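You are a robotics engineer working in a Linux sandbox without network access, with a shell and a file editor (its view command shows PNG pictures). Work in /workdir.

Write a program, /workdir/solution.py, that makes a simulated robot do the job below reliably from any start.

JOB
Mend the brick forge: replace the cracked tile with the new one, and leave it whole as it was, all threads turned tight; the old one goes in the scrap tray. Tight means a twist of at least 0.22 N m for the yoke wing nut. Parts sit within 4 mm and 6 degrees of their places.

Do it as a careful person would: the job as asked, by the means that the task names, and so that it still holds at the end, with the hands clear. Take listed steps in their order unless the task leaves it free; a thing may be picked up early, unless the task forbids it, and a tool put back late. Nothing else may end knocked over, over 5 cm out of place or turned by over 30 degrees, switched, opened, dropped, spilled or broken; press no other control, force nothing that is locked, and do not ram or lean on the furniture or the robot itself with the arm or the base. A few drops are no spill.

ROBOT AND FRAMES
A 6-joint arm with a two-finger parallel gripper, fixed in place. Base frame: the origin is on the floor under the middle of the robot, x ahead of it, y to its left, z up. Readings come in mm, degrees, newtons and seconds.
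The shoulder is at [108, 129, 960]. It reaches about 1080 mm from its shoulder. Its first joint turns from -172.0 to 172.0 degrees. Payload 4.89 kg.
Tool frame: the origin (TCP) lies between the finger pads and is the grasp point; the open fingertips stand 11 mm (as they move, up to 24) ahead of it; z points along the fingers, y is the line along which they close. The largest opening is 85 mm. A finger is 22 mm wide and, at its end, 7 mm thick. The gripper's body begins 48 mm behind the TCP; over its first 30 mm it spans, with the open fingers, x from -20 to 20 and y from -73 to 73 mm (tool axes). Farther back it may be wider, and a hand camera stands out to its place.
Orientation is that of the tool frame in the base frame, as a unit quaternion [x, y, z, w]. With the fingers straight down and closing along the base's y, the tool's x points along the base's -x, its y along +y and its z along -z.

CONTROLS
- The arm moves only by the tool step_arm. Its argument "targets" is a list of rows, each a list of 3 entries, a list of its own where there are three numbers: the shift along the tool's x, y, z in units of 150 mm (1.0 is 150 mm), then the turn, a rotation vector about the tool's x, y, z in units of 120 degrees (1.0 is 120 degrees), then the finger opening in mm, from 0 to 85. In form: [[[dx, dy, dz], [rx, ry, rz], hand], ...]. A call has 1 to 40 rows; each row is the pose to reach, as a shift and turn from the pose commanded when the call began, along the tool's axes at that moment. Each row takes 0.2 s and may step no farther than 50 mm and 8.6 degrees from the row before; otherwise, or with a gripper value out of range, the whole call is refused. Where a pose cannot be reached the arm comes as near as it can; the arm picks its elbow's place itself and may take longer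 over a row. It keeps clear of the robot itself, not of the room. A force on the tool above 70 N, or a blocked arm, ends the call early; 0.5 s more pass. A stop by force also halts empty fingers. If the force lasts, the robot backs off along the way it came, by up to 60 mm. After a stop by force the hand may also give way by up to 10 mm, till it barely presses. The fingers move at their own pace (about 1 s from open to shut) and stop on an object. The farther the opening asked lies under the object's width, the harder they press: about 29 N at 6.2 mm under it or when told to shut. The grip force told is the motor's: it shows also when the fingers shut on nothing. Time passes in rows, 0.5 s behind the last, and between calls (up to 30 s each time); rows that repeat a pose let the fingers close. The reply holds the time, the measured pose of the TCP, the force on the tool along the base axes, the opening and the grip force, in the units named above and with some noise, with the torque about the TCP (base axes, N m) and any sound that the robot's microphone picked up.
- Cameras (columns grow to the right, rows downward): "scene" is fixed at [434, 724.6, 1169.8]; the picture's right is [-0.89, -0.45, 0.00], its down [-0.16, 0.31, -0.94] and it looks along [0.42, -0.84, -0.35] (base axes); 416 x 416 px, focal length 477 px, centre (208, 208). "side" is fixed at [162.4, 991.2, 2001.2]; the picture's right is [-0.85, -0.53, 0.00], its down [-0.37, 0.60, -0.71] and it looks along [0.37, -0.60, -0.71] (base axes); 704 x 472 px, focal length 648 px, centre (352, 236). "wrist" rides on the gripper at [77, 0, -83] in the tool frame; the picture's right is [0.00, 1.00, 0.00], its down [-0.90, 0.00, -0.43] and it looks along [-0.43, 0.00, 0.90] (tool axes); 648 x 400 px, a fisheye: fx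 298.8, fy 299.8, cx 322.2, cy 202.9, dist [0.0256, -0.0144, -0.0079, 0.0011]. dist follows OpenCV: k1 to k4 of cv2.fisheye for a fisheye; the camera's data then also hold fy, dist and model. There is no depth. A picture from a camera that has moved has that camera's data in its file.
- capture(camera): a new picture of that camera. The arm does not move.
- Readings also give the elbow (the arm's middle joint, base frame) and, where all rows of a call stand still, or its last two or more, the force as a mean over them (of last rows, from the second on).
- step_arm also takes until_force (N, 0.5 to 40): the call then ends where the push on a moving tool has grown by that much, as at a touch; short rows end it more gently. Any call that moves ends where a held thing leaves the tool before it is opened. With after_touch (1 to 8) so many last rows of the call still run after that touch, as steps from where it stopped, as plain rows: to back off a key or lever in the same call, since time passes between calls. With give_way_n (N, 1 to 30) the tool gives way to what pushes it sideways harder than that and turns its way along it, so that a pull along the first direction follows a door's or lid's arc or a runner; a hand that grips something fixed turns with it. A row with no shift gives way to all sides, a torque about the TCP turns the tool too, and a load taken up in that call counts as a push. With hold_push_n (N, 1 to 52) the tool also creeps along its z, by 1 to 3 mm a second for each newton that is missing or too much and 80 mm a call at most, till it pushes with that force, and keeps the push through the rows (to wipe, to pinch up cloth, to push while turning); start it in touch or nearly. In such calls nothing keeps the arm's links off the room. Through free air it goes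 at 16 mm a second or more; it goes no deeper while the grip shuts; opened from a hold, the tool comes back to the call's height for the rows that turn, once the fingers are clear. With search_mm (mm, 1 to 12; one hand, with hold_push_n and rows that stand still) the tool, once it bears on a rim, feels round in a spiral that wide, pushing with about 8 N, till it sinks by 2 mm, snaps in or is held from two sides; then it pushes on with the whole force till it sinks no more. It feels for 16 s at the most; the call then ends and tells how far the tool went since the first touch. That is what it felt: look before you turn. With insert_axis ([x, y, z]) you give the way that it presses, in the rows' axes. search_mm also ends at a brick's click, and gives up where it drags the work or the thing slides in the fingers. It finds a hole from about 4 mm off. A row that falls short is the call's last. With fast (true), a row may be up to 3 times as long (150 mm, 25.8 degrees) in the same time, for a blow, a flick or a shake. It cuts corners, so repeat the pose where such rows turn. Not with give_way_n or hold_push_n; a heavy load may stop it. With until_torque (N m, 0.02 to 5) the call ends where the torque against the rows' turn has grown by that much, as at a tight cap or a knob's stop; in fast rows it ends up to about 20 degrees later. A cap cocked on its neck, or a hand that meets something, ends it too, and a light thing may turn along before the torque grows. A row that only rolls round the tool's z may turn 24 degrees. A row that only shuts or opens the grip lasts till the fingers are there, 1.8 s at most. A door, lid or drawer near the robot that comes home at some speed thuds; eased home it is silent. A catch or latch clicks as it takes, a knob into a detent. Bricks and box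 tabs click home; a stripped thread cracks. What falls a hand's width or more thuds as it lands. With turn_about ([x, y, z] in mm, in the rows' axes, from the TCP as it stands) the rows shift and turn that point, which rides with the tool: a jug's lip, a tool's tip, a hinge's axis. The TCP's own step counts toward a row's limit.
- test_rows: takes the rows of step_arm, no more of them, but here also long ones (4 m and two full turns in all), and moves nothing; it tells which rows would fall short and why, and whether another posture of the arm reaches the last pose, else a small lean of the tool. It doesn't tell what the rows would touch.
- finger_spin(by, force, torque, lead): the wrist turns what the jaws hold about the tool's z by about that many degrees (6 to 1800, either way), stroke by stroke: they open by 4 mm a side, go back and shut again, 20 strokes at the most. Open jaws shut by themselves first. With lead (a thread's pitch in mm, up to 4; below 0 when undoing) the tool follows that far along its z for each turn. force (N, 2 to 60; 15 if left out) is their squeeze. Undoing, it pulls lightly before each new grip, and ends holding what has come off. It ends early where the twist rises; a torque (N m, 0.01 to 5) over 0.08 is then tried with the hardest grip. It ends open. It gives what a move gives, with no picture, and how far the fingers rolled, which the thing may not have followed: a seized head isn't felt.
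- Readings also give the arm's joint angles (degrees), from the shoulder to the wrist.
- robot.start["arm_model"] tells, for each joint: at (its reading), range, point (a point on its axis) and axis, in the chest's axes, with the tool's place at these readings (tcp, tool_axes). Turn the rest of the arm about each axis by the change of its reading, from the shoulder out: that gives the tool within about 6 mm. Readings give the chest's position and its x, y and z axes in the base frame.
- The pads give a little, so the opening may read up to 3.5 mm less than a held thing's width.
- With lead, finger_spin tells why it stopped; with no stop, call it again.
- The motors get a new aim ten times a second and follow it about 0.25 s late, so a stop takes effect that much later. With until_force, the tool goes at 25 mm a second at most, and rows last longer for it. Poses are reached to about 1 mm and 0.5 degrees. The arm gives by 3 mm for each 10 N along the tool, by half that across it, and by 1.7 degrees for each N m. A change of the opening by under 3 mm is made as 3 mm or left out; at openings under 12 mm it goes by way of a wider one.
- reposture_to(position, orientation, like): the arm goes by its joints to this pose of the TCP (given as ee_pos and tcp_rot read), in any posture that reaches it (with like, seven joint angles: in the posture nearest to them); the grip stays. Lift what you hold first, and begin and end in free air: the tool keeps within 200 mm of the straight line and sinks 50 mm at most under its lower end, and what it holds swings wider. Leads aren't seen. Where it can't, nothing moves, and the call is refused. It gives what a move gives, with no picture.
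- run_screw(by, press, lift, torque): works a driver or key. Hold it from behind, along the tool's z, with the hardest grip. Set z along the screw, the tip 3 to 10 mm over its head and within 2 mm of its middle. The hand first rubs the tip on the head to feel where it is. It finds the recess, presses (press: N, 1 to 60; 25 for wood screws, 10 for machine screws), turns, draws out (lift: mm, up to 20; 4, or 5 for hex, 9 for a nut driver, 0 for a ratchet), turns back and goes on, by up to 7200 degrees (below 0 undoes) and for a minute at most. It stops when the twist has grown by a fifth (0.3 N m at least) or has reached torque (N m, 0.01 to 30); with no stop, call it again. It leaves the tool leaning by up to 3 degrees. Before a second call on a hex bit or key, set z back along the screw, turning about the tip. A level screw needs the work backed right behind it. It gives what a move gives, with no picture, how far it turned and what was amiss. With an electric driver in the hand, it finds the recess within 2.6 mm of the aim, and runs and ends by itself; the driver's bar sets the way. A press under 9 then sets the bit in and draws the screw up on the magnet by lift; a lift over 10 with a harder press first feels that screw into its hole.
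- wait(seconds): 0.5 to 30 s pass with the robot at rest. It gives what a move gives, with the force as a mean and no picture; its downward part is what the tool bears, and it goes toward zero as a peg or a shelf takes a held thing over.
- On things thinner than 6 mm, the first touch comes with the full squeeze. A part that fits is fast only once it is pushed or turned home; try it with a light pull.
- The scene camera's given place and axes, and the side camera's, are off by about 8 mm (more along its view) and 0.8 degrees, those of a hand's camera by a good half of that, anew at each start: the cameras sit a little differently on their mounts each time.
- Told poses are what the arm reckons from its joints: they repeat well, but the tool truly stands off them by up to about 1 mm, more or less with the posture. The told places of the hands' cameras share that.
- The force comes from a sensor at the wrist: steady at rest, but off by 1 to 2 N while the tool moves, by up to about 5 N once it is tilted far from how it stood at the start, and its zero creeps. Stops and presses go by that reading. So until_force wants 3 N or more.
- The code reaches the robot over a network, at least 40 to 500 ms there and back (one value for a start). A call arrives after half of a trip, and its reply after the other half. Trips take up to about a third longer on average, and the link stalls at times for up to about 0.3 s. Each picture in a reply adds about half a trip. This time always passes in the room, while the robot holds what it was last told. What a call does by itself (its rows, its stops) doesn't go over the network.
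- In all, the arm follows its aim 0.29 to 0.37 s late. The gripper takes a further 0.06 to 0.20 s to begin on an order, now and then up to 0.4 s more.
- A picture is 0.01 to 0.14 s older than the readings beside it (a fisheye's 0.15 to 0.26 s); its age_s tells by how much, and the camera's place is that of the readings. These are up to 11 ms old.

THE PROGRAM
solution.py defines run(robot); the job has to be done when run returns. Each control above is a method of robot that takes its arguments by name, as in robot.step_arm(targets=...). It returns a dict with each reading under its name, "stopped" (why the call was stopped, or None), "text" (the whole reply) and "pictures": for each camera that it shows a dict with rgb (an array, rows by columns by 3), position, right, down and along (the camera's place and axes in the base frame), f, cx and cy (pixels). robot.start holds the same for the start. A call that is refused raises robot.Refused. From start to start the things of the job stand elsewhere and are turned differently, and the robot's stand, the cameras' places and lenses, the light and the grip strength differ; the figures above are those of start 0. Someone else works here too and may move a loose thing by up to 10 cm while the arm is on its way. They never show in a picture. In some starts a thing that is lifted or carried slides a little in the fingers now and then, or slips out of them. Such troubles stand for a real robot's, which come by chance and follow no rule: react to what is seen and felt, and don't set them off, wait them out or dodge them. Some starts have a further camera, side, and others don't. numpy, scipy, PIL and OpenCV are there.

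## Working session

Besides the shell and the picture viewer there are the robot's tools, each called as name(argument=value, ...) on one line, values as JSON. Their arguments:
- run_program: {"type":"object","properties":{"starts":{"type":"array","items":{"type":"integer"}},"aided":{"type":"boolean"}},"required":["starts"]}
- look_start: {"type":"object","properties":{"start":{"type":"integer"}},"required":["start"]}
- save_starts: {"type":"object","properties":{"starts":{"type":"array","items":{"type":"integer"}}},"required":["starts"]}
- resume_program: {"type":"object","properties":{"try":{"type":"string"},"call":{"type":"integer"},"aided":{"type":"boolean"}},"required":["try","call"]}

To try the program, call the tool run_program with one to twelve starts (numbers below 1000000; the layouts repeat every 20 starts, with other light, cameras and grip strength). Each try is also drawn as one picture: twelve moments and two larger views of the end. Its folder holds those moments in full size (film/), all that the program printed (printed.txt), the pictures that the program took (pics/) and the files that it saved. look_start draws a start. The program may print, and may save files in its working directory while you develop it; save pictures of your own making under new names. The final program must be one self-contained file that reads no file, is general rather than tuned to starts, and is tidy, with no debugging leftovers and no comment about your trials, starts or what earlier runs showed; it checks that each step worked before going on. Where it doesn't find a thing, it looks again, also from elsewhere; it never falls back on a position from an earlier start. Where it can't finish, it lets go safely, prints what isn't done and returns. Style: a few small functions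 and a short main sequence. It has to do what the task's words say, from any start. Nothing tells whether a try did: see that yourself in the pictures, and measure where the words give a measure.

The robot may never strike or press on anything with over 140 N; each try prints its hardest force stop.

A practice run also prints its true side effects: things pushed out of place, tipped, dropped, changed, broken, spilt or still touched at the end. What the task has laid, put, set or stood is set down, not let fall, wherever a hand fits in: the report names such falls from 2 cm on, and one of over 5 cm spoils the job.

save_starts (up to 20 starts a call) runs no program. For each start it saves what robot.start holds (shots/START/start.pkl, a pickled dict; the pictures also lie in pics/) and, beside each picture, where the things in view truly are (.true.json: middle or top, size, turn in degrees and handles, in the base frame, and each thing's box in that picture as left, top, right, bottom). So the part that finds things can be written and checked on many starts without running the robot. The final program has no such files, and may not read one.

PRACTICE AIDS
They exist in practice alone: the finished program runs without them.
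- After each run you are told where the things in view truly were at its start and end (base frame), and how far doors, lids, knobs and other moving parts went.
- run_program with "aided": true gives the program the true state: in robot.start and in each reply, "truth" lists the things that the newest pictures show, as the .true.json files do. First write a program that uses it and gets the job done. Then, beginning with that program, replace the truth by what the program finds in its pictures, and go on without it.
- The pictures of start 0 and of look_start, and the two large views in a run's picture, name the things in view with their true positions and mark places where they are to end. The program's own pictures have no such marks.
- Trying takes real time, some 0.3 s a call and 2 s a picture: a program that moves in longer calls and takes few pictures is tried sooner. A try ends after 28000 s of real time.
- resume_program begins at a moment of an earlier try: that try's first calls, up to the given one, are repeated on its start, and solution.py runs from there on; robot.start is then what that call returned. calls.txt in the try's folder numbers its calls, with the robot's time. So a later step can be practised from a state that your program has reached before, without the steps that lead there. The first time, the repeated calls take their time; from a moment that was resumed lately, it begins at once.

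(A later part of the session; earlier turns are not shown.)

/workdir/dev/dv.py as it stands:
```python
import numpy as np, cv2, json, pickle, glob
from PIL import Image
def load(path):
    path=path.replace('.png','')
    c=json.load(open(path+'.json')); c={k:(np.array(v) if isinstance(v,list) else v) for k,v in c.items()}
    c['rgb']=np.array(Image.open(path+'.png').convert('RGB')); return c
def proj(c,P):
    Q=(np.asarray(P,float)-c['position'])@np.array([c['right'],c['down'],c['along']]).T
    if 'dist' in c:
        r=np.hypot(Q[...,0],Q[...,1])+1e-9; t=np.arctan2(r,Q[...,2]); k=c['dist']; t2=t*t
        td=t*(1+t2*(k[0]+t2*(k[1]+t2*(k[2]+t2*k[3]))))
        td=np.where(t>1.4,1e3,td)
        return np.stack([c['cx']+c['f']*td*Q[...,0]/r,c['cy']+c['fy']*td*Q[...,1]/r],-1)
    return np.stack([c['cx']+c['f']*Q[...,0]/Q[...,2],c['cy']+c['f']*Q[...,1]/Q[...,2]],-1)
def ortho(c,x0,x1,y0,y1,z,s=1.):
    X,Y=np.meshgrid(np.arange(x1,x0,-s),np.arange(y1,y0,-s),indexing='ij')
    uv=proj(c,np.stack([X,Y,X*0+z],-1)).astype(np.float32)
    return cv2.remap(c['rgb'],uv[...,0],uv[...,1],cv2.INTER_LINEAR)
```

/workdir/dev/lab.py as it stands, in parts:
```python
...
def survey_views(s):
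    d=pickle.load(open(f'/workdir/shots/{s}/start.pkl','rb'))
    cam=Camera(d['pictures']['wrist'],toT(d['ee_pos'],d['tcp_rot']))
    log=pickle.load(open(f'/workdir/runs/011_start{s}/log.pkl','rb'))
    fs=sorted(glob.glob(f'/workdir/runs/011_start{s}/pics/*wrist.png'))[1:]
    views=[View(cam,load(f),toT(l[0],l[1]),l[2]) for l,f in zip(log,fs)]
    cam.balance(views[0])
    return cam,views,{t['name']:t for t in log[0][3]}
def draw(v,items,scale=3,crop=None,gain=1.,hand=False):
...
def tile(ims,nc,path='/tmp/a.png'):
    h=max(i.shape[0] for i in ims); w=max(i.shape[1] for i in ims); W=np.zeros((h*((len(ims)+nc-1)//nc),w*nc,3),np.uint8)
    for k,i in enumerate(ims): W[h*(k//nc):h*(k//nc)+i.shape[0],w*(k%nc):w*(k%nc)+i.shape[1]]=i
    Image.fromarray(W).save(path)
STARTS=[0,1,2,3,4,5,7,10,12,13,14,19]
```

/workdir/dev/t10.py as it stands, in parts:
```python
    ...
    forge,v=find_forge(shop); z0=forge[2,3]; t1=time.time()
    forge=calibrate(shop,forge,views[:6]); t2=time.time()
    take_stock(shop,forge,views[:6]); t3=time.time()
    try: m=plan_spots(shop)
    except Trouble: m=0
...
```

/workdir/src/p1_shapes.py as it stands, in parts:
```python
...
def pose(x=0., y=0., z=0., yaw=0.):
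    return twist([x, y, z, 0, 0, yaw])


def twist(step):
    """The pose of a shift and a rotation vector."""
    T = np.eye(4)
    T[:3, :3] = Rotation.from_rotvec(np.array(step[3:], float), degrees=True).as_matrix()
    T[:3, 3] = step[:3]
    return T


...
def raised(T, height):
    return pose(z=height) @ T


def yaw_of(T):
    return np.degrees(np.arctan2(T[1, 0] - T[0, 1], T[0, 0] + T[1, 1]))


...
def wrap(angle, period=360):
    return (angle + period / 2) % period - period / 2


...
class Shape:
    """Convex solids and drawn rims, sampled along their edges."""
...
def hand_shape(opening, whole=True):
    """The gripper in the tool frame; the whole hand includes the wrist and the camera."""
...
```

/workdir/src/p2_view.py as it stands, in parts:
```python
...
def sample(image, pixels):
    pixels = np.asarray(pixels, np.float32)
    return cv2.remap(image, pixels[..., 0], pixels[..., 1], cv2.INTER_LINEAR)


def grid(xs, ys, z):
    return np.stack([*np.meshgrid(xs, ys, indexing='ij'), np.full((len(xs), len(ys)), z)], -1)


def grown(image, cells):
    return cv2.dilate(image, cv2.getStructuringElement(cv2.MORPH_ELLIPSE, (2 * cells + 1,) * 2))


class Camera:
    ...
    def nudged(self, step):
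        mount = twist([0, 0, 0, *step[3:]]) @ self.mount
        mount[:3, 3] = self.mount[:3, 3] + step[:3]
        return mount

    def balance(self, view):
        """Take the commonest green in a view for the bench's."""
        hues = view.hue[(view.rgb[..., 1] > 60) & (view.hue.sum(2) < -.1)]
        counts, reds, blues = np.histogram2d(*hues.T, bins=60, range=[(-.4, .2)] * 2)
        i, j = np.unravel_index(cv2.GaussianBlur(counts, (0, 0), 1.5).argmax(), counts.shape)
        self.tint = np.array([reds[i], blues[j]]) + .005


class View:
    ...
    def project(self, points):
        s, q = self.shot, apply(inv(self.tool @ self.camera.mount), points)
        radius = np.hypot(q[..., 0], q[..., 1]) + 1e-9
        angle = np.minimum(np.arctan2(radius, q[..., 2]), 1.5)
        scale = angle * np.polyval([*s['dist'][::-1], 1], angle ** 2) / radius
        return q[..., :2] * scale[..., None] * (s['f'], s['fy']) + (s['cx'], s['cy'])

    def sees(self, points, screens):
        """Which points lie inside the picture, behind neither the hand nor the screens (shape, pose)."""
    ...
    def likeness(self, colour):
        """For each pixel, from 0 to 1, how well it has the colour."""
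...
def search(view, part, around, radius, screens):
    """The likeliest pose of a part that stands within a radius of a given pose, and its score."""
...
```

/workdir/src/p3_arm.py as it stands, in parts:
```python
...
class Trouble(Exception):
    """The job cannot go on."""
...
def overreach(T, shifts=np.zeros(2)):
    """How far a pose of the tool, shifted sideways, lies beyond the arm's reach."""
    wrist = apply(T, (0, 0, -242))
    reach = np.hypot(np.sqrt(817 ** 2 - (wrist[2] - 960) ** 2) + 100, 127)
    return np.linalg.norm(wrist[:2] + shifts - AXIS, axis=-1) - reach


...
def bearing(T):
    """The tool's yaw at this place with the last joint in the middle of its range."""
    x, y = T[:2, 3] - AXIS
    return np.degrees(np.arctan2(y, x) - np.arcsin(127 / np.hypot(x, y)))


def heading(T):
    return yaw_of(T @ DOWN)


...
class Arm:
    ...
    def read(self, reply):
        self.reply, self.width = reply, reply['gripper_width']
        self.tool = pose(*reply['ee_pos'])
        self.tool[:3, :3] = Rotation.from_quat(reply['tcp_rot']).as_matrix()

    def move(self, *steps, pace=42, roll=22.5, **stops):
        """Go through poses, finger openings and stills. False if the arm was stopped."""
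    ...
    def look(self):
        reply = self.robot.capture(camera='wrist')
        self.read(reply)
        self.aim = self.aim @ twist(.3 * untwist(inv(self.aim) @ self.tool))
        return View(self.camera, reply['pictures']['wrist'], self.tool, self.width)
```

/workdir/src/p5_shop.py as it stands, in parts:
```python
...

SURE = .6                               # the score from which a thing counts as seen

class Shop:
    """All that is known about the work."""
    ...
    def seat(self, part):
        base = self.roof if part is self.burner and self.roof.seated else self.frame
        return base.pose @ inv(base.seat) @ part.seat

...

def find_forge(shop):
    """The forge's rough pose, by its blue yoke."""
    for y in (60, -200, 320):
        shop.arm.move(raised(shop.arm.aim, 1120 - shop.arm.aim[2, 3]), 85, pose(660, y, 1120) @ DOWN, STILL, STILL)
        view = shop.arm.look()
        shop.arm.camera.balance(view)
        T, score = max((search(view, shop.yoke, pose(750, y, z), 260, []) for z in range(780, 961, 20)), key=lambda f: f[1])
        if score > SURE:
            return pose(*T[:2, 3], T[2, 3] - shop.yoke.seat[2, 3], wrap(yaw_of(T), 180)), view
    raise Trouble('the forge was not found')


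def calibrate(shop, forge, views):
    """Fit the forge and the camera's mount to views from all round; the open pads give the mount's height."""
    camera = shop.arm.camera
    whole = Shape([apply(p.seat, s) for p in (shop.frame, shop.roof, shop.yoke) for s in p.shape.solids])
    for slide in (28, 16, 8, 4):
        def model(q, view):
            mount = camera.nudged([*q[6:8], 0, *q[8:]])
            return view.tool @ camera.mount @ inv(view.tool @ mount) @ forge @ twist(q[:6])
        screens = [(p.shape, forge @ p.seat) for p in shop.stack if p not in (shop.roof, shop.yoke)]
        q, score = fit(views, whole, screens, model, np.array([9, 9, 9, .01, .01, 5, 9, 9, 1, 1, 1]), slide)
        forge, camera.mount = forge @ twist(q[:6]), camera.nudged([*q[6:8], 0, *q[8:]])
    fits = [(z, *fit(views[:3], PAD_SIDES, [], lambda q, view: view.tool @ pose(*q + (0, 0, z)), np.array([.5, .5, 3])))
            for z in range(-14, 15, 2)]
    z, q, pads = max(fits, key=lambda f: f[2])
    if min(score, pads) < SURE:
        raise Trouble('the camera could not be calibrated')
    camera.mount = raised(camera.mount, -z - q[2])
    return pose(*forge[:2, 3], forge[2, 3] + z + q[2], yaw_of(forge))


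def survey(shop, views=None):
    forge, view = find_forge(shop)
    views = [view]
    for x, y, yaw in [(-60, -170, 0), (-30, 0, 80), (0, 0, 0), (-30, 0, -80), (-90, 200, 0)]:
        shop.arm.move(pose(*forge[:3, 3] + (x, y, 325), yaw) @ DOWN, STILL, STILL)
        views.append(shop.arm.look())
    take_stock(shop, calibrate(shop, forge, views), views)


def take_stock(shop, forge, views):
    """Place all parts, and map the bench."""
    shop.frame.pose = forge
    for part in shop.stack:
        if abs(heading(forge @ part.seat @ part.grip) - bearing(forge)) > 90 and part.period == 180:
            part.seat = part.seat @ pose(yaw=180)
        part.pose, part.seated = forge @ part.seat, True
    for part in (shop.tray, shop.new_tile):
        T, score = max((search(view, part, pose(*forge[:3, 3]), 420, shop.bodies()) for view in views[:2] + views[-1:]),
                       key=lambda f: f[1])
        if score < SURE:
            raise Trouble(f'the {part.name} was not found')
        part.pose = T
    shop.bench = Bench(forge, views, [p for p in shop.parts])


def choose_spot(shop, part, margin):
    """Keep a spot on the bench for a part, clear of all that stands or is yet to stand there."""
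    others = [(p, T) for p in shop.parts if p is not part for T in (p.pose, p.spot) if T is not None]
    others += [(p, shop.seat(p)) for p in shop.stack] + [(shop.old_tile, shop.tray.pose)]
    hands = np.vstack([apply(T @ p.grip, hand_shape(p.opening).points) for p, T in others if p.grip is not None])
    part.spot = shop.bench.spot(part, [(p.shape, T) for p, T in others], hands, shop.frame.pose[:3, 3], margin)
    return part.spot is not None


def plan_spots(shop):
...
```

View /tmp/a.png

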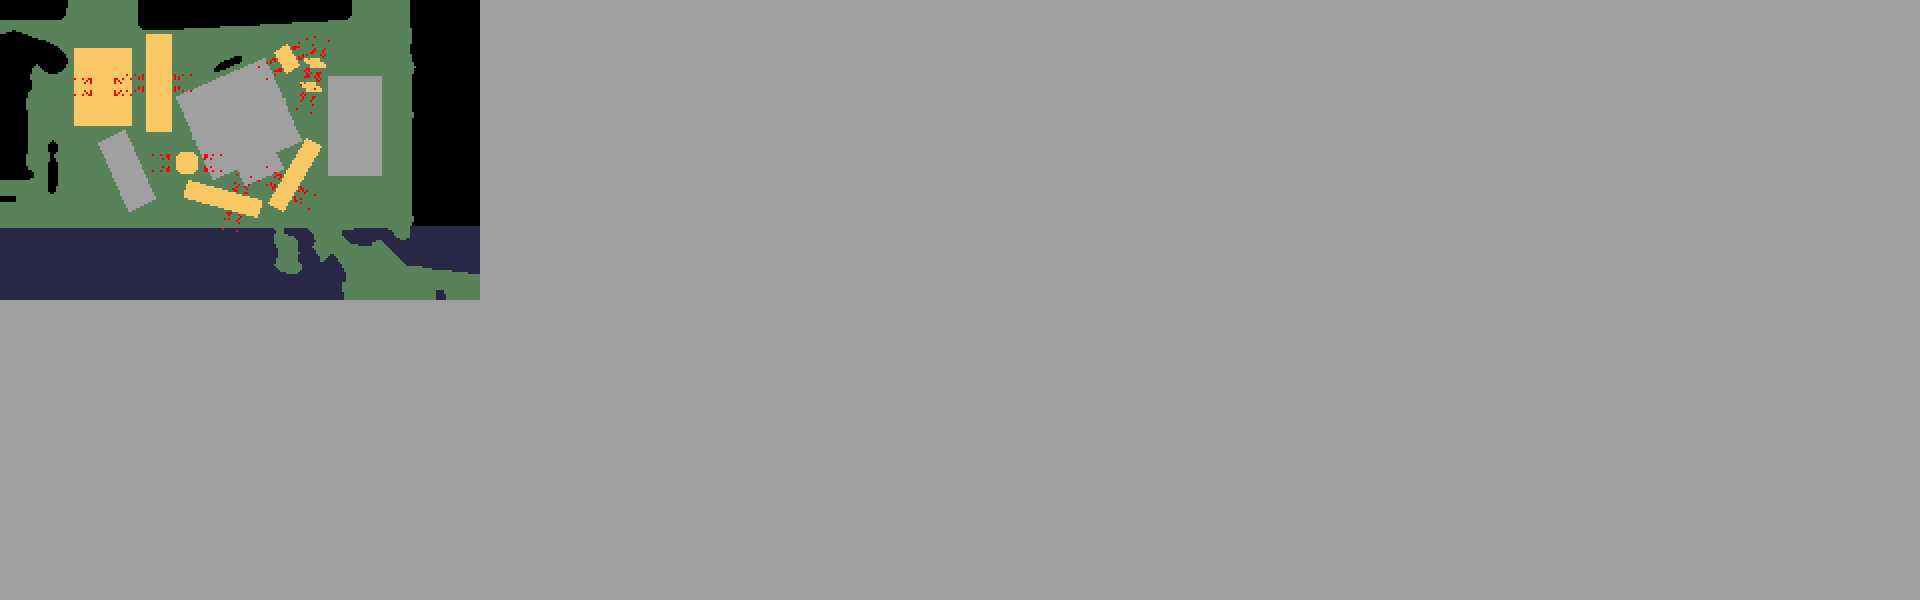

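```bash
cd /workdir; cat > src/p4_bench.py <<'EOF'


# ---------------------------------------------------------------- room on the bench

class Bench:
    """A map of the bench top round the forge."""
    CELL = 4

    def __init__(self, forge, views, bodies):
        x, y, self.z = forge[:3, 3]
        self.ground = grid(x + np.arange(-400, 400, self.CELL), y + np.arange(-560, 560, self.CELL), self.z)
        green = np.any([self.bare(view) & view.sees(self.ground, [(view.hand, view.tool)]) for view in views], 0)
        clear = cv2.medianBlur(np.uint8(green | (self.skyline(bodies, 12) > 0)), 5)
        edge = np.median(clear.argmax(0)[clear.sum(0) > 40])
        self.front = np.arange(len(clear))[:, None] <= edge
        labels = cv2.connectedComponents(np.uint8(clear & ~self.front))[1]
        self.clear = labels == labels[self.cells(forge[:3, 3])]

    def bare(self, view):
        return sample(view.likeness(GREEN), view.project(self.ground)) > .5

    def cells(self, points):
        index = np.rint((points[..., :2] - self.ground[0, 0, :2]) / self.CELL).astype(int)
        return index[..., 0].clip(0, self.ground.shape[0] - 1), index[..., 1].clip(0, self.ground.shape[1] - 1)

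    def skyline(self, bodies, margin, unknown=0):
        """For each cell the height of what stands within a margin: bodies (shape, pose) and unknown things."""
        tops = np.zeros(self.ground.shape[:2], np.float32)
        if unknown:
            tops[~(self.clear | self.front)] = unknown
        for corners in sorted((apply(T, s) for shape, T in bodies for s in shape.solids), key=lambda c: c[:, 2].max()):
            outline = cv2.convexHull(np.int32(np.c_[self.cells(corners)[::-1]]))
            cv2.fillConvexPoly(tops, outline, corners[:, 2].max() - self.z)
        return grown(tops, round(margin / self.CELL))

    def safe_height(self, points, poses, bodies):
        """The least height of the tool at which points that ride with it clear everything along the poses."""
        tops = self.z + self.skyline(bodies, 12, 105)
        return max((tops[self.cells(apply(T, points))] - points @ T[2, :3]).max() for T in poses) + 18

    def spot(self, part, bodies, hands, margin):
        """A free pose for a part, near the forge, that leaves room for its hand and for other hands (points)."""
        taken = (self.skyline(bodies, margin, 1) > 0) | (grown(np.uint8(self.front | ~self.clear), 3) > 0)
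        tops = self.skyline(bodies, 8, 400)
        tops[tops == 0] = -np.inf
        ceiling = np.full(tops.shape, 1e4, np.float32)
        np.minimum.at(ceiling, self.cells(hands), hands[:, 2])
        ceiling = -grown(-ceiling, 3)
        body = np.vstack([part.shape.points[k::11] * (f, f, 1) for k, f in enumerate((1, 1, 1, .7, .4, .1))])
        hand = apply(part.grip, hand_shape(part.opening).points[::2])
        middle, found = self.ground.mean((0, 1)) * (1, 1, 0), []
        for yaw in np.arange(-90, 91, 15):
            T = pose(0, 0, self.z, yaw - heading(part.grip))
            places = self.ground[::2, ::2][~taken[::2, ::2]] * (1, 1, 0)
            places = places[overreach(raised(T @ part.grip, 90), places[:, :2]) < -15]
            for points in apply(T, part.shape.corners), apply(T, body):
                cells = self.cells(places[:, None] + points)
                places = places[~(taken[cells] | (ceiling[cells] < points[:, 2] + 8)).any(1)]
            points = apply(T, hand)
            places = places[(self.z + tops[self.cells(places[:, None] + points)] < points[:, 2] - 8).all(1)]
            found += [(np.linalg.norm(place - middle) + abs(yaw) / 4, *place[:2], yaw) for place in places]
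        if found:
            _, x, y, yaw = min(found)
            return pose(x, y, self.z, yaw - heading(part.grip))
EOF
python3 - <<'EOF'
import re
s=open('/workdir/src/p5_shop.py').read()
s=s.replace("Bench(forge, views, [p for p in shop.parts])","Bench(forge, views, shop.bodies())")
s=s.replace("hands, shop.frame.pose[:3, 3], margin)","hands, margin)")
open('/workdir/src/p5_shop.py','w').write(s)
s=open('/workdir/dev/t10.py').read()
s=s.replace(">b.z]",">0]")
s=s.replace("    forge=calibrate(shop,forge,views[:6]); t2=time.time()\n    take_stock(shop,forge,views[:6]); t3=time.time()\n","""    SURE_=SURE
    import lab; lab.SURE=.3
    forge=calibrate(shop,forge,views[:6]); t2=time.time(); lab.SURE=SURE_
    take_stock(shop,forge,views[:6]); t3=time.time()
""")
open('/workdir/dev/t10.py','w').write(s)
EOF
cd dev; time python3 t10.py
```

```text
0 z0 730.0 [ 0.24  0.15 -0.98] 0.21 [ 80.4   -0.05 -84.92] tile [-0.73  0.14] margin 16 [3.95 1.57 8.96 1.08]
1 z0 730.0 [-0.48  0.81 -0.24] -0.31 [ 78.32  -1.96 -85.77] tile [-1.12  0.73] margin 12 [3.98 1.48 8.63 1.68]
2 z0 730.0 [ 0.38  0.13 -0.85] 0.35 [ 82.45   0.41 -83.47] tile [-0.06  0.66] margin 0 [3.93 1.55 8.75 1.9 ]
3 z0 730.0 [ 0.04  0.38 -0.17] -0.39 [ 79.11  -1.64 -87.28] tile [-0.89  0.54] margin 16 [3.94 1.54 8.63 0.97]
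4 z0 730.0 [ 0.61  0.21 -0.74] -0.11 [ 74.65  10.13 -84.27] tile [-0.69  1.96] margin 24 [3.8  1.53 8.16 0.79]
5 z0 730.0 [ 0.28  0.33 -0.95] -0.04 [ 71.26   0.31 -77.31] tile [-1.06  0.98] margin 24 [3.8  1.44 8.16 0.8 ]
7 z0 730.0 [-0.43 -0.5  -0.75] 0.03 [ 68.79   1.65 -83.32] tile [-1.18  3.19] margin 24 [3.88 1.48 7.89 1.08]Traceback (most recent call last):
  File "/workdir/dev/t10.py", line 11, in <module>
    forge=calibrate(shop,forge,views[:6]); t2=time.time(); lab.SURE=SURE_
  File "/workdir/src/p5_shop.py", line 61, in calibrate
    raise Trouble('the camera could not be calibrated')
lab.Trouble: the camera could not be calibrated

real	1m51.670s
user	3m21.957s
sys	0m3.743s
```

View /tmp/a.png

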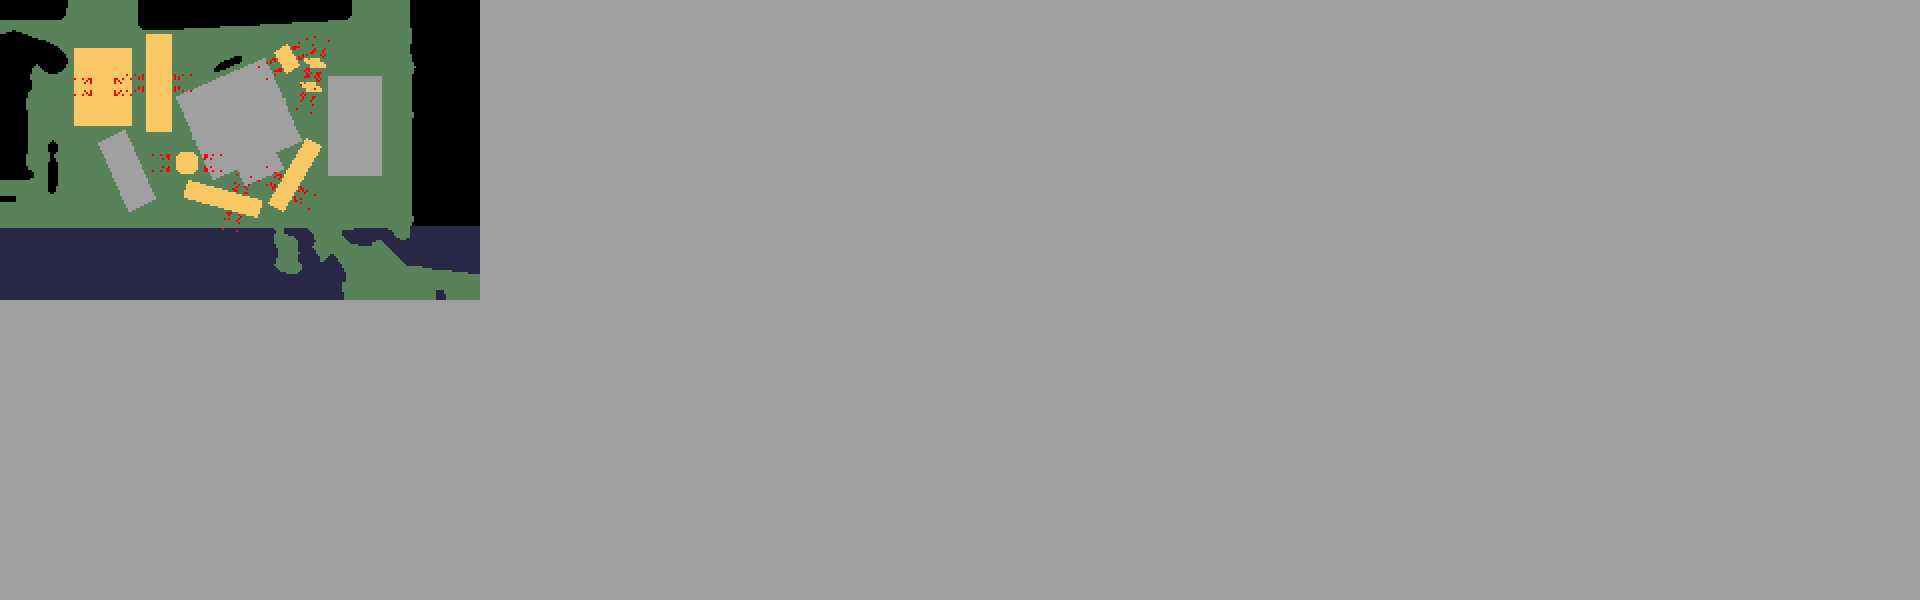

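```bash
cd /workdir/dev; cat > t11.py <<'EOF'
from lab import *
import lab
class R: pass
ims=[]
ref=pickle.load(open('cal011b.pkl','rb')); print(type(ref), list(ref)[:3] if isinstance(ref,dict) else len(ref))
for s in [int(a) for a in sys.argv[1:]]:
    cam,views,T=survey_views(s); r=R(); r.start=pickle.load(open(f'/workdir/shots/{s}/start.pkl','rb'))
    shop=Shop(r); shop.arm.camera=cam; it=iter(views)
    shop.arm.move=lambda *a,**k:True; shop.arm.look=lambda:next(it)
    forge,v=find_forge(shop); print(s,forge[:3,3],yaw_of(forge),T['roof brick']['centre'],ref[s] if isinstance(ref,dict) else '')
    camera=cam; views=views[:6]
    whole = Shape([apply(p.seat, s) for p in (shop.frame, shop.roof, shop.yoke) for s in p.shape.solids])
    for slide in (28, 16, 8, 4):
        def model(q, view):
            mount = camera.nudged([*q[6:8], 0, *q[8:]])
            return view.tool @ camera.mount @ inv(view.tool @ mount) @ forge @ twist(q[:6])
        screens = [(p.shape, forge @ p.seat) for p in shop.stack if p not in (shop.roof, shop.yoke)]
        q, score = fit(views, whole, screens, model, np.array([9, 9, 9, .01, .01, 5, 9, 9, 1, 1, 1]), slide)
        forge, camera.mount = forge @ twist(q[:6]), camera.nudged([*q[6:8], 0, *q[8:]]); print(slide,q,score)
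    fits = [(z, *fit(views[:3], PAD_SIDES, [], lambda q, view: view.tool @ pose(*q + (0, 0, z)), np.array([.5, .5, 3])))
            for z in range(-14, 15, 2)]
    for f in fits: print(f)
    ims+=[draw(v,[(whole,forge)]+screens,scale=2,crop=True,gain=1.5) for v in views]
tile(ims,3)
EOF
python3 t11.py 10
```

```text
<class 'dict'> [0, 1, 2]
10 [907.51 -71.22 690.  ] -4.392059010358494 [869.0, -66.0, 876.0] (array([[  0.  ,  -0.9 ,  -0.43,  81.26],
       [  1.  ,   0.  ,   0.01,  -0.07],
       [ -0.  ,  -0.43,   0.9 , -91.41],
       [  0.  ,   0.  ,   0.  ,   1.  ]]), array([[  1.  ,   0.08,   0.  , 869.12],
       [ -0.08,   1.  ,   0.  , -66.2 ],
       [  0.  ,   0.  ,   1.  , 740.  ],
       [  0.  ,   0.  ,   0.  ,   1.  ]]))
28 [ 19.24  16.97  19.31  -0.     0.    -0.79 -44.65 -27.96  -4.78  -0.51  -0.82] 0.24970460811343048
16 [-4.24 -4.24 21.66 -0.    0.    4.01 21.44  3.77  0.4  -3.56 -2.38] 0.27842227378190254
8 [  4.2    0.48   0.34   0.    -0.    -3.41 -27.18  24.12   3.12   3.51   3.08] 0.48131080389144903
4 [0. 0. 0. 0. 0. 0. 0. 0. 0. 0. 0.] 0
(-14, array([ 0.05,  0.27, -0.22]), np.float64(0.2777777777777778))
(-12, array([0.06, 0.12, 0.14]), np.float64(0.3055555555555556))
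(-10, array([0.02, 0.18, 0.18]), np.float64(0.3055555555555556))
(-8, array([-0.02,  0.23,  0.44]), np.float64(0.28174603174603174))
(-6, array([-0.03,  0.23,  0.08]), np.float64(0.29365079365079366))
(-4, array([-0.02,  0.22,  0.53]), np.float64(0.31746031746031744))
(-2, array([-0.02,  0.25, -0.02]), np.float64(0.32142857142857145))
(0, array([-0.06,  0.31,  0.27]), np.float64(0.3134920634920635))
(2, array([-0.07,  0.19,  0.29]), np.float64(0.30158730158730157))
(4, array([-0.11,  0.31, -0.12]), np.float64(0.25793650793650796))
(6, array([-0.07,  0.27, -0.02]), np.float64(0.25396825396825395))
(8, array([-0.05,  0.2 ,  0.38]), np.float64(0.25))
(10, array([-0.06,  0.19, -0.04]), np.float64(0.23412698412698413))
(12, array([-0.1 ,  0.24,  0.8 ]), np.float64(0.20634920634920634))
(14, array([-0.07, -0.18,  0.7 ]), np.float64(0.1984126984126984))
```

View /tmp/a.png

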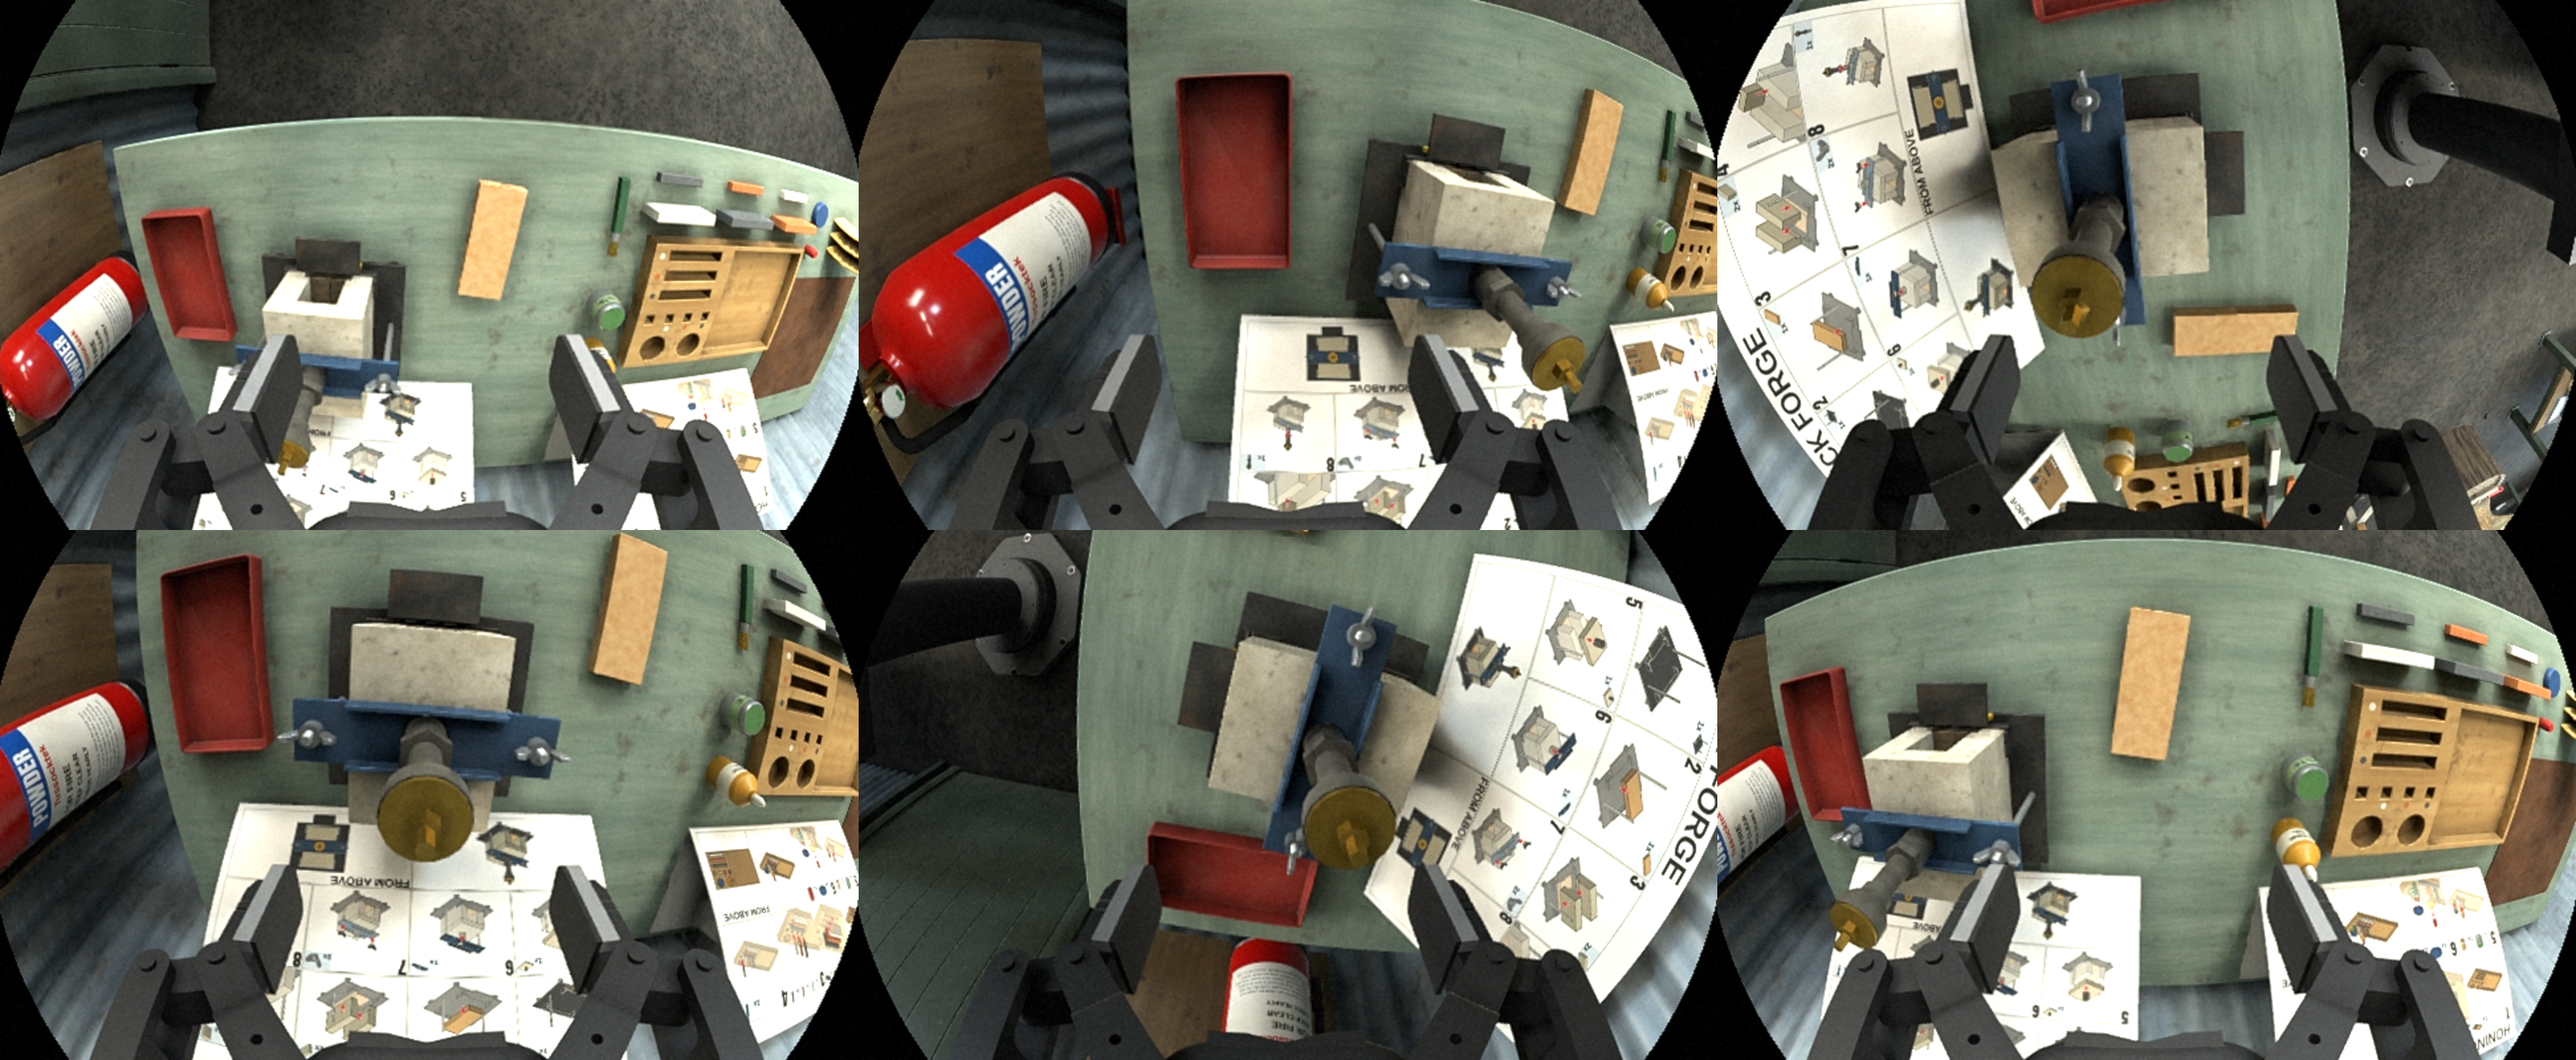

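```bash
cd /workdir; python3 - <<'EOF'
s=open('/workdir/src/p5_shop.py').read()
a=s.index('def find_forge'); b=s.index('def calibrate')
s=s[:a]+'''def sight_forge(shop, x, y, radius):
    """Look down from high up for the blue yoke: the forge's rough pose, its score and the view."""
    shop.arm.move(raised(shop.arm.aim, HIGH - shop.arm.aim[2, 3]), 85, pose(x, y, HIGH) @ DOWN, STILL, STILL)
    view = shop.arm.look()
    shop.arm.camera.balance(view)
    T, score = max((search(view, shop.yoke, pose(x + 60, y, z), radius, []) for z in range(780, 961, 20)),
                   key=lambda f: f[1])
    return pose(*T[:2, 3], T[2, 3] - shop.yoke.seat[2, 3], wrap(yaw_of(T), 180)), score, view


def find_forge(shop):
    for y in (60, -200, 320):
        rough, _, wide = sight_forge(shop, 660, y, 280)
        forge, score, close = sight_forge(shop, rough[0, 3] - 40, rough[1, 3], 100)
        if score > SURE:
            return forge, [wide, close]
    raise Trouble('the forge was not found')


'''+s[b:]
s=s.replace("SURE = .6 ","HIGH = 1120                             # a height of the tool above everything on the bench\nSURE = .6 ")
a=s.index('def survey'); b=s.index('def take_stock')
s=s[:a]+'''def survey(shop):
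    forge, views = find_forge(shop)
    for x, y, yaw in [(-60, -170, 0), (-30, 0, 80), (-30, 0, -80), (-90, 200, 0)]:
        shop.arm.move(pose(*forge[:3, 3] + (x, y, 335), yaw) @ DOWN, STILL, STILL)
        views.append(shop.arm.look())
    take_stock(shop, calibrate(shop, forge, views), views)


'''+s[b:]
s=s.replace("for view in views[:2] + views[-1:]","for view in (views[0], views[2], views[-1])")
open('/workdir/src/p5_shop.py','w').write(s)
EOF
cd dev; cat > t10.py <<'EOF'
from lab import *
class R: pass
ims=[]; ref=pickle.load(open('cal011b.pkl','rb'))
for s in [int(a) for a in sys.argv[1:]] or STARTS:
    cam,views,T=survey_views(s); r=R(); r.start=pickle.load(open(f'/workdir/shots/{s}/start.pkl','rb'))
    views=[views[i] for i in (0,3,1,2,4,5)]
    shop=Shop(r); shop.arm.camera=cam; t0=time.time(); it=iter(views)
    shop.arm.move=lambda *a,**k:True; shop.arm.look=lambda:next(it)
    forge,v=find_forge(shop); z0=forge[2,3]; t1=time.time()
    forge=calibrate(shop,forge,views); t2=time.time()
    take_stock(shop,forge,views); t3=time.time()
    try: m=plan_spots(shop)
    except Trouble: m=0
    t4=time.time()
    print(s,'z0',z0.round(),forge[:3,3]-[*T['roof brick']['centre'][:2],740],round(yaw_of(forge)-T['roof brick']['yaw']-90,2),cam.mount[:3,3]-ref[s][0][:3,3],'tile',shop.new_tile.pose[:2,3]-T['new tile']['centre'][:2],'margin',m,np.diff([t0,t1,t2,t3,t4]),flush=True)
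    b=shop.bench; im=np.zeros((*b.clear.shape,3),np.uint8); im[b.front[:,0]]=(40,40,70); im[b.clear]=(90,130,90)
    im[b.skyline(shop.bodies(),0)>0]=(160,160,160)
    for p in shop.stack:
        if p.spot is not None:
            im[b.skyline([(p.shape,p.spot)],0)>0]=(250,200,100); h=apply(p.spot@p.grip,hand_shape(p.opening).corners); h=h[h[:,2]<(p.spot@p.grip)[2,3]+30]; im[b.cells(h)]=(255,0,0)
    ims.append(cv2.resize(im[::-1,::-1][30:190,0:260],None,fx=2,fy=2,interpolation=cv2.INTER_NEAREST))
    shop.arm=None; pickle.dump((cam.mount,cam.tint,forge,shop.bench,shop.tray.pose,shop.new_tile.pose),open(f'/tmp/cal{s}.pkl','wb'))
tile(ims,3)
EOF
time python3 t10.py
```

```text
0 z0 730.0 [ 0.24  0.14 -0.97] 0.2 [-0.56 -0.1   0.02] tile [-0.73  0.15] margin 16 [6.99 1.46 8.78 1.04]
1 z0 730.0 [-0.48  0.81 -0.24] -0.32 [-0.49 -0.23 -0.41] tile [-1.13  0.73] margin 12 [7.18 1.55 8.72 1.65]
2 z0 730.0 [ 0.38  0.13 -0.87] 0.35 [-0.8  -0.31  0.02] tile [-0.07  0.66] margin 0 [7.35 1.44 8.13 1.81]
3 z0 730.0 [ 0.04  0.38 -0.18] -0.39 [-0.12 -0.38 -0.51] tile [-0.89  0.53] margin 12 [7.31 1.59 8.99 1.57]
4 z0 730.0 [ 0.61  0.2  -0.73] -0.12 [-0.35 -0.04 -0.06] tile [-0.69  1.96] margin 24 [7.49 1.55 8.63 0.79]
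5 z0 750.0 [ 0.28  0.34 -0.9 ] -0.04 [-0.83 -0.2   0.11] tile [-1.07  0.98] margin 24 [7.5  1.54 8.52 0.84]
7 z0 730.0 [-0.42 -0.5  -0.72] 0.03 [-1.4   0.33 -0.1 ] tile [-1.22  3.16] margin 24 [7.37 1.53 8.52 1.11]
10 z0 730.0 [ 0.32 -0.26 -0.88] 0.4 [-0.41 -0.29  0.02] tile [-0.35  0.6 ] margin 24 [7.74 1.51 8.47 0.68]
12 z0 730.0 [ 0.25  0.49 -0.75] 0.48 [-0.38 -0.03  0.08] tile [-1.32  1.07] margin 12 [7.48 1.5  7.88 1.55]
13 z0 750.0 [ 0.37 -0.09 -0.77] -0.16 [-0.39 -0.01  0.2 ] tile [ 0.22 -0.35] margin 0 [7.57 1.53 8.33 1.86]
14 z0 730.0 [ 0.62  0.23 -0.97] 0.35 [-0.69  0.11  0.22] tile [-1.59  1.51] margin 16 [6.91 1.44 7.77 1.52]
19 z0 750.0 [ 0.1  -0.62 -0.51] 0.29 [-0.78 -0.08 -0.32] tile [-1.17 -0.28] margin 0 [6.6  1.38 8.06 1.69]
real	3m44.611s
user	6m46.291s
sys	0m5.830s
```

View /tmp/a.png

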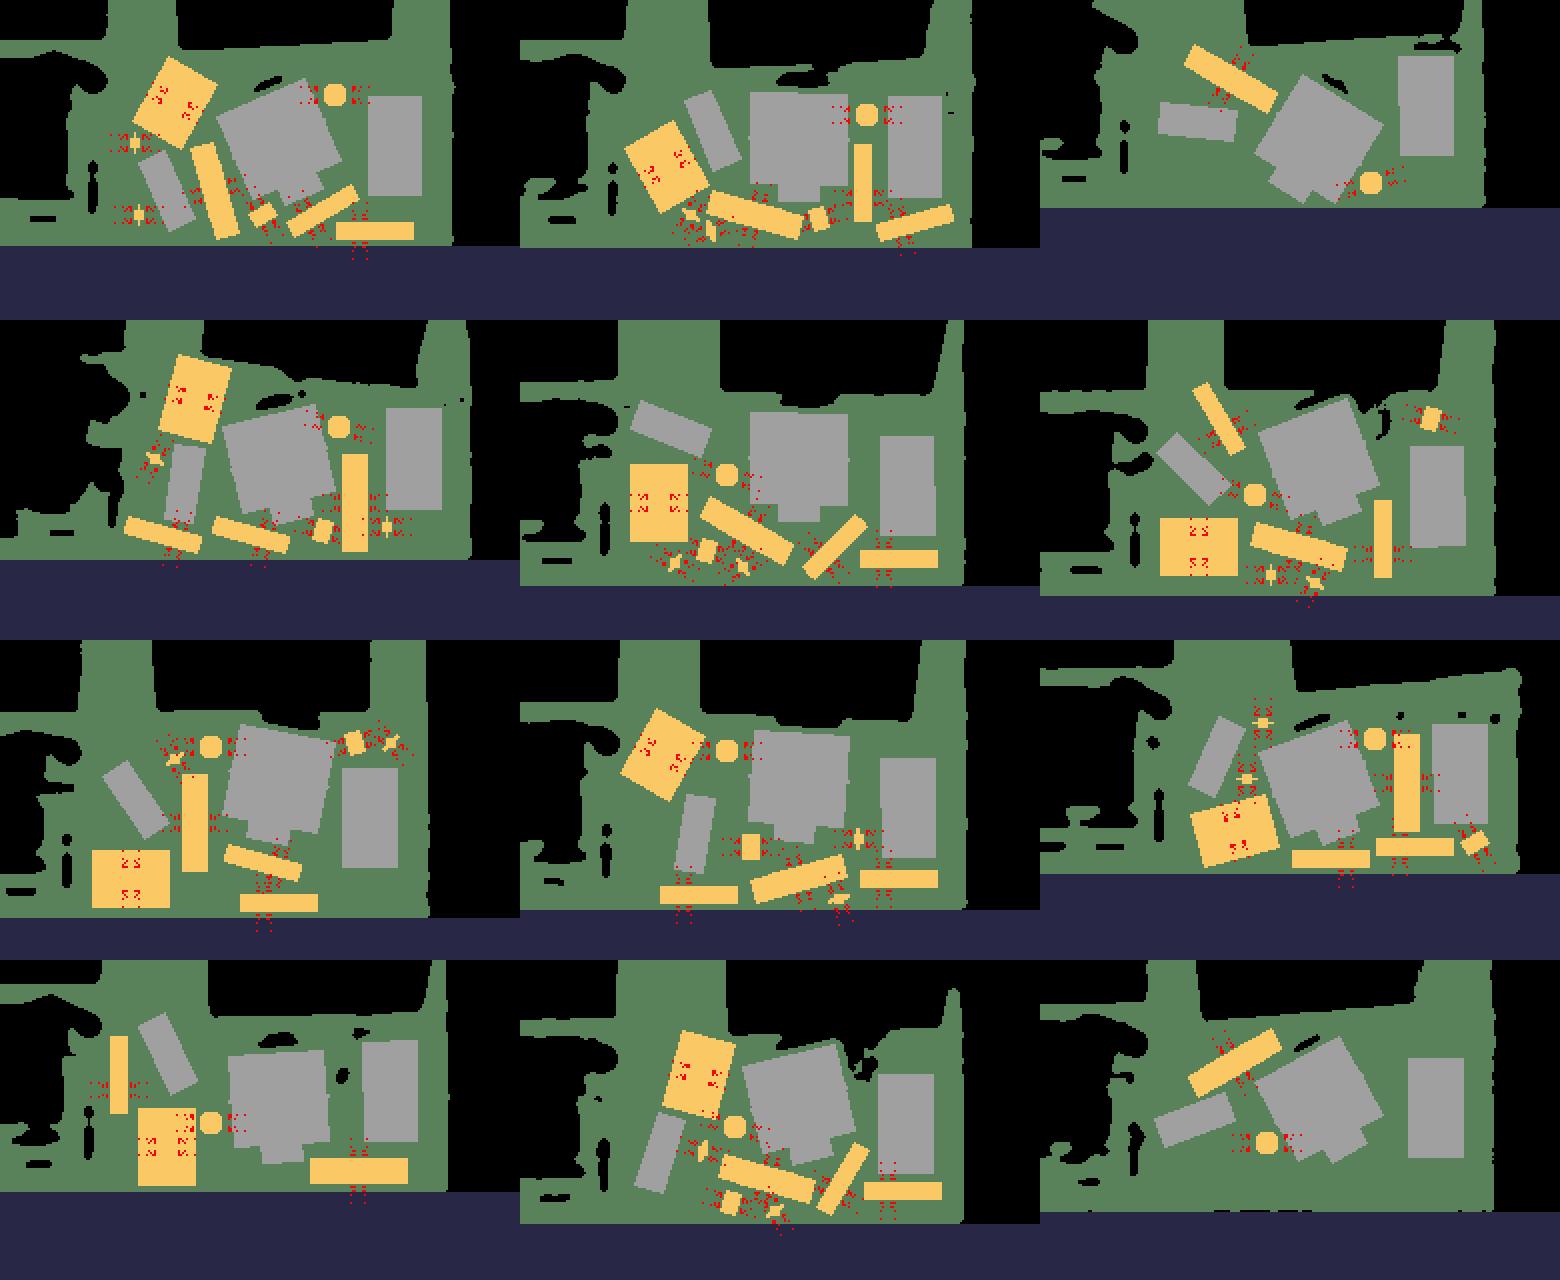

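```bash
cd /workdir; python3 - <<'EOF'
s=open('/workdir/src/p4_bench.py').read()
s=s.replace("""        green = np.any(""","""        self.unknown = np.zeros(self.ground.shape[:2], np.float32)
        green = np.any(""")
s=s.replace("""        self.clear = labels == labels[self.cells(forge[:3, 3])]
""","""        self.clear = labels == labels[self.cells(forge[:3, 3])]
        depth = self.CELL * cv2.distanceTransform(np.uint8(~(self.clear | self.front)), cv2.DIST_L2, 3)
        self.unknown = (105 + 1.5 * depth) * (depth > 0)        # the wider a strange thing, the taller it may be
""")
s=s.replace("""    def skyline(self, bodies, margin, unknown=0):""","""    def skyline(self, bodies, margin):""")
s=s.replace("""        tops = np.zeros(self.ground.shape[:2], np.float32)
        if unknown:
            tops[~(self.clear | self.front)] = unknown
""","""        tops = self.unknown.copy()
""")
s=s.replace("self.skyline(bodies, 12, 105)","self.skyline(bodies, 12)").replace("self.skyline(bodies, margin, 1)","self.skyline(bodies, margin)").replace("self.skyline(bodies, 8, 400)","self.skyline(bodies, 8)")
s=s.replace('''def spot(self, part, bodies, hands, margin):
        """A free pose for a part, near the forge, that leaves room for its hand and for other hands (points)."""''','''def spot(self, part, bodies, hands, near, margin):
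        """The free pose for a part nearest to a place, with room for its hand and for other hands (points)."""''')
s=s.replace("middle, found = self.ground.mean((0, 1)) * (1, 1, 0), []","found = []")
s=s.replace("found += [(np.linalg.norm(place - middle) + abs(yaw) / 4, *place[:2], yaw) for place in places]","found += [(np.hypot(x - near[0], y - near[1]) + abs(yaw) / 4, x, y, yaw) for x, y, _ in places]")
open('/workdir/src/p4_bench.py','w').write(s)
s=open('/workdir/src/p5_shop.py').read()
a=s.index('def choose_spot')
s=s[:a]+'''def choose_spot(shop, part, near, margin):
    """Keep a spot on the bench for a part, clear of all that stands or is yet to stand there."""
    others = [(p, T) for p in shop.parts if p is not part for T in (p.pose, p.spot) if T is not None]
    others += [(p, shop.seat(p)) for p in shop.stack] + [(shop.old_tile, shop.tray.pose)]
    hands = np.vstack([apply(T @ p.grip, hand_shape(p.opening).points) for p, T in others if p.grip is not None])
    part.spot = shop.bench.spot(part, [(p.shape, T) for p, T in others], hands, near, margin)
    return part.spot is not None


def plan_spots(shop):
    """Spots for all parts that are still to come off, the largest first and as far apart as there is room."""
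    parts = sorted((p for p in shop.stack[1:] if p.seated), key=lambda p: -np.ptp(p.shape.corners[:, :2], axis=0).prod())
    for margin in (24, 20, 16, 12, 8):
        for corner in [(0, 0), (-400, 400), (-400, 0), (400, 400), (-400, -400), (0, 600)]:
            for part in parts:
                part.spot = None
            if all(choose_spot(shop, part, shop.frame.pose[:2, 3] + corner, margin) for part in parts):
                return margin, corner
    raise Trouble('there is no room for the parts on the bench')
'''
open('/workdir/src/p5_shop.py','w').write(s)
EOF
cd dev; cat > t12.py <<'EOF'
from lab import *
class R: pass
ims=[]
for s in [int(a) for a in sys.argv[1:]] or STARTS:
    cam,views,T=survey_views(s); r=R(); r.start=pickle.load(open(f'/workdir/shots/{s}/start.pkl','rb'))
    views=[views[i] for i in (0,3,1,2,4,5)]
    shop=Shop(r); shop.arm.camera=cam
    cam.mount,cam.tint,forge,_,shop.tray.pose,shop.new_tile.pose=pickle.load(open(f'/tmp/cal{s}.pkl','rb'))
    shop.frame.pose = forge
    for part in shop.stack:
        if abs(heading(forge @ part.seat @ part.grip) - bearing(forge)) > 90 and part.period == 180:
            part.seat = part.seat @ pose(yaw=180)
        part.pose, part.seated = forge @ part.seat, True
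    shop.bench = Bench(forge, views, shop.bodies()); t0=time.time()
    try: m=plan_spots(shop)
    except Trouble: m=0
    print(s,m,round(time.time()-t0,1),flush=True)
    b=shop.bench; im=np.zeros((*b.clear.shape,3),np.uint8); im[b.front[:,0]]=(40,40,70); im[b.clear]=(90,130,90); b.unknown*=0
    im[b.skyline(shop.bodies(),0)>0]=(160,160,160)
    for p in shop.stack:
        if p.spot is not None:
            im[b.skyline([(p.shape,p.spot)],0)>0]=(250,200,100); h=apply(p.spot@p.grip,hand_shape(p.opening).corners); h=h[h[:,2]<(p.spot@p.grip)[2,3]+30]; im[b.cells(h)]=(255,0,0)
    ims.append(cv2.resize(im[::-1,::-1][40:170,0:250],None,fx=2,fy=2,interpolation=cv2.INTER_NEAREST))
tile(ims,3)
EOF
time python3 t12.py
```

```text
0 (24, (0, 0)) 0.3
1 (24, (400, 400)) 0.4
2 (16, (0, 0)) 1.4
3 (12, (0, 0)) 1.3
4 (24, (0, 0)) 0.3
5 (24, (0, 0)) 0.4
7 (24, (0, 0)) 0.6
10 (24, (0, 0)) 0.3
12 (20, (400, 400)) 1.0
13 (20, (-400, 0)) 0.8
14 (24, (0, 0)) 0.3
19 (12, (0, 0)) 1.1
real	0m14.898s
user	0m19.863s
sys	0m0.263s
```

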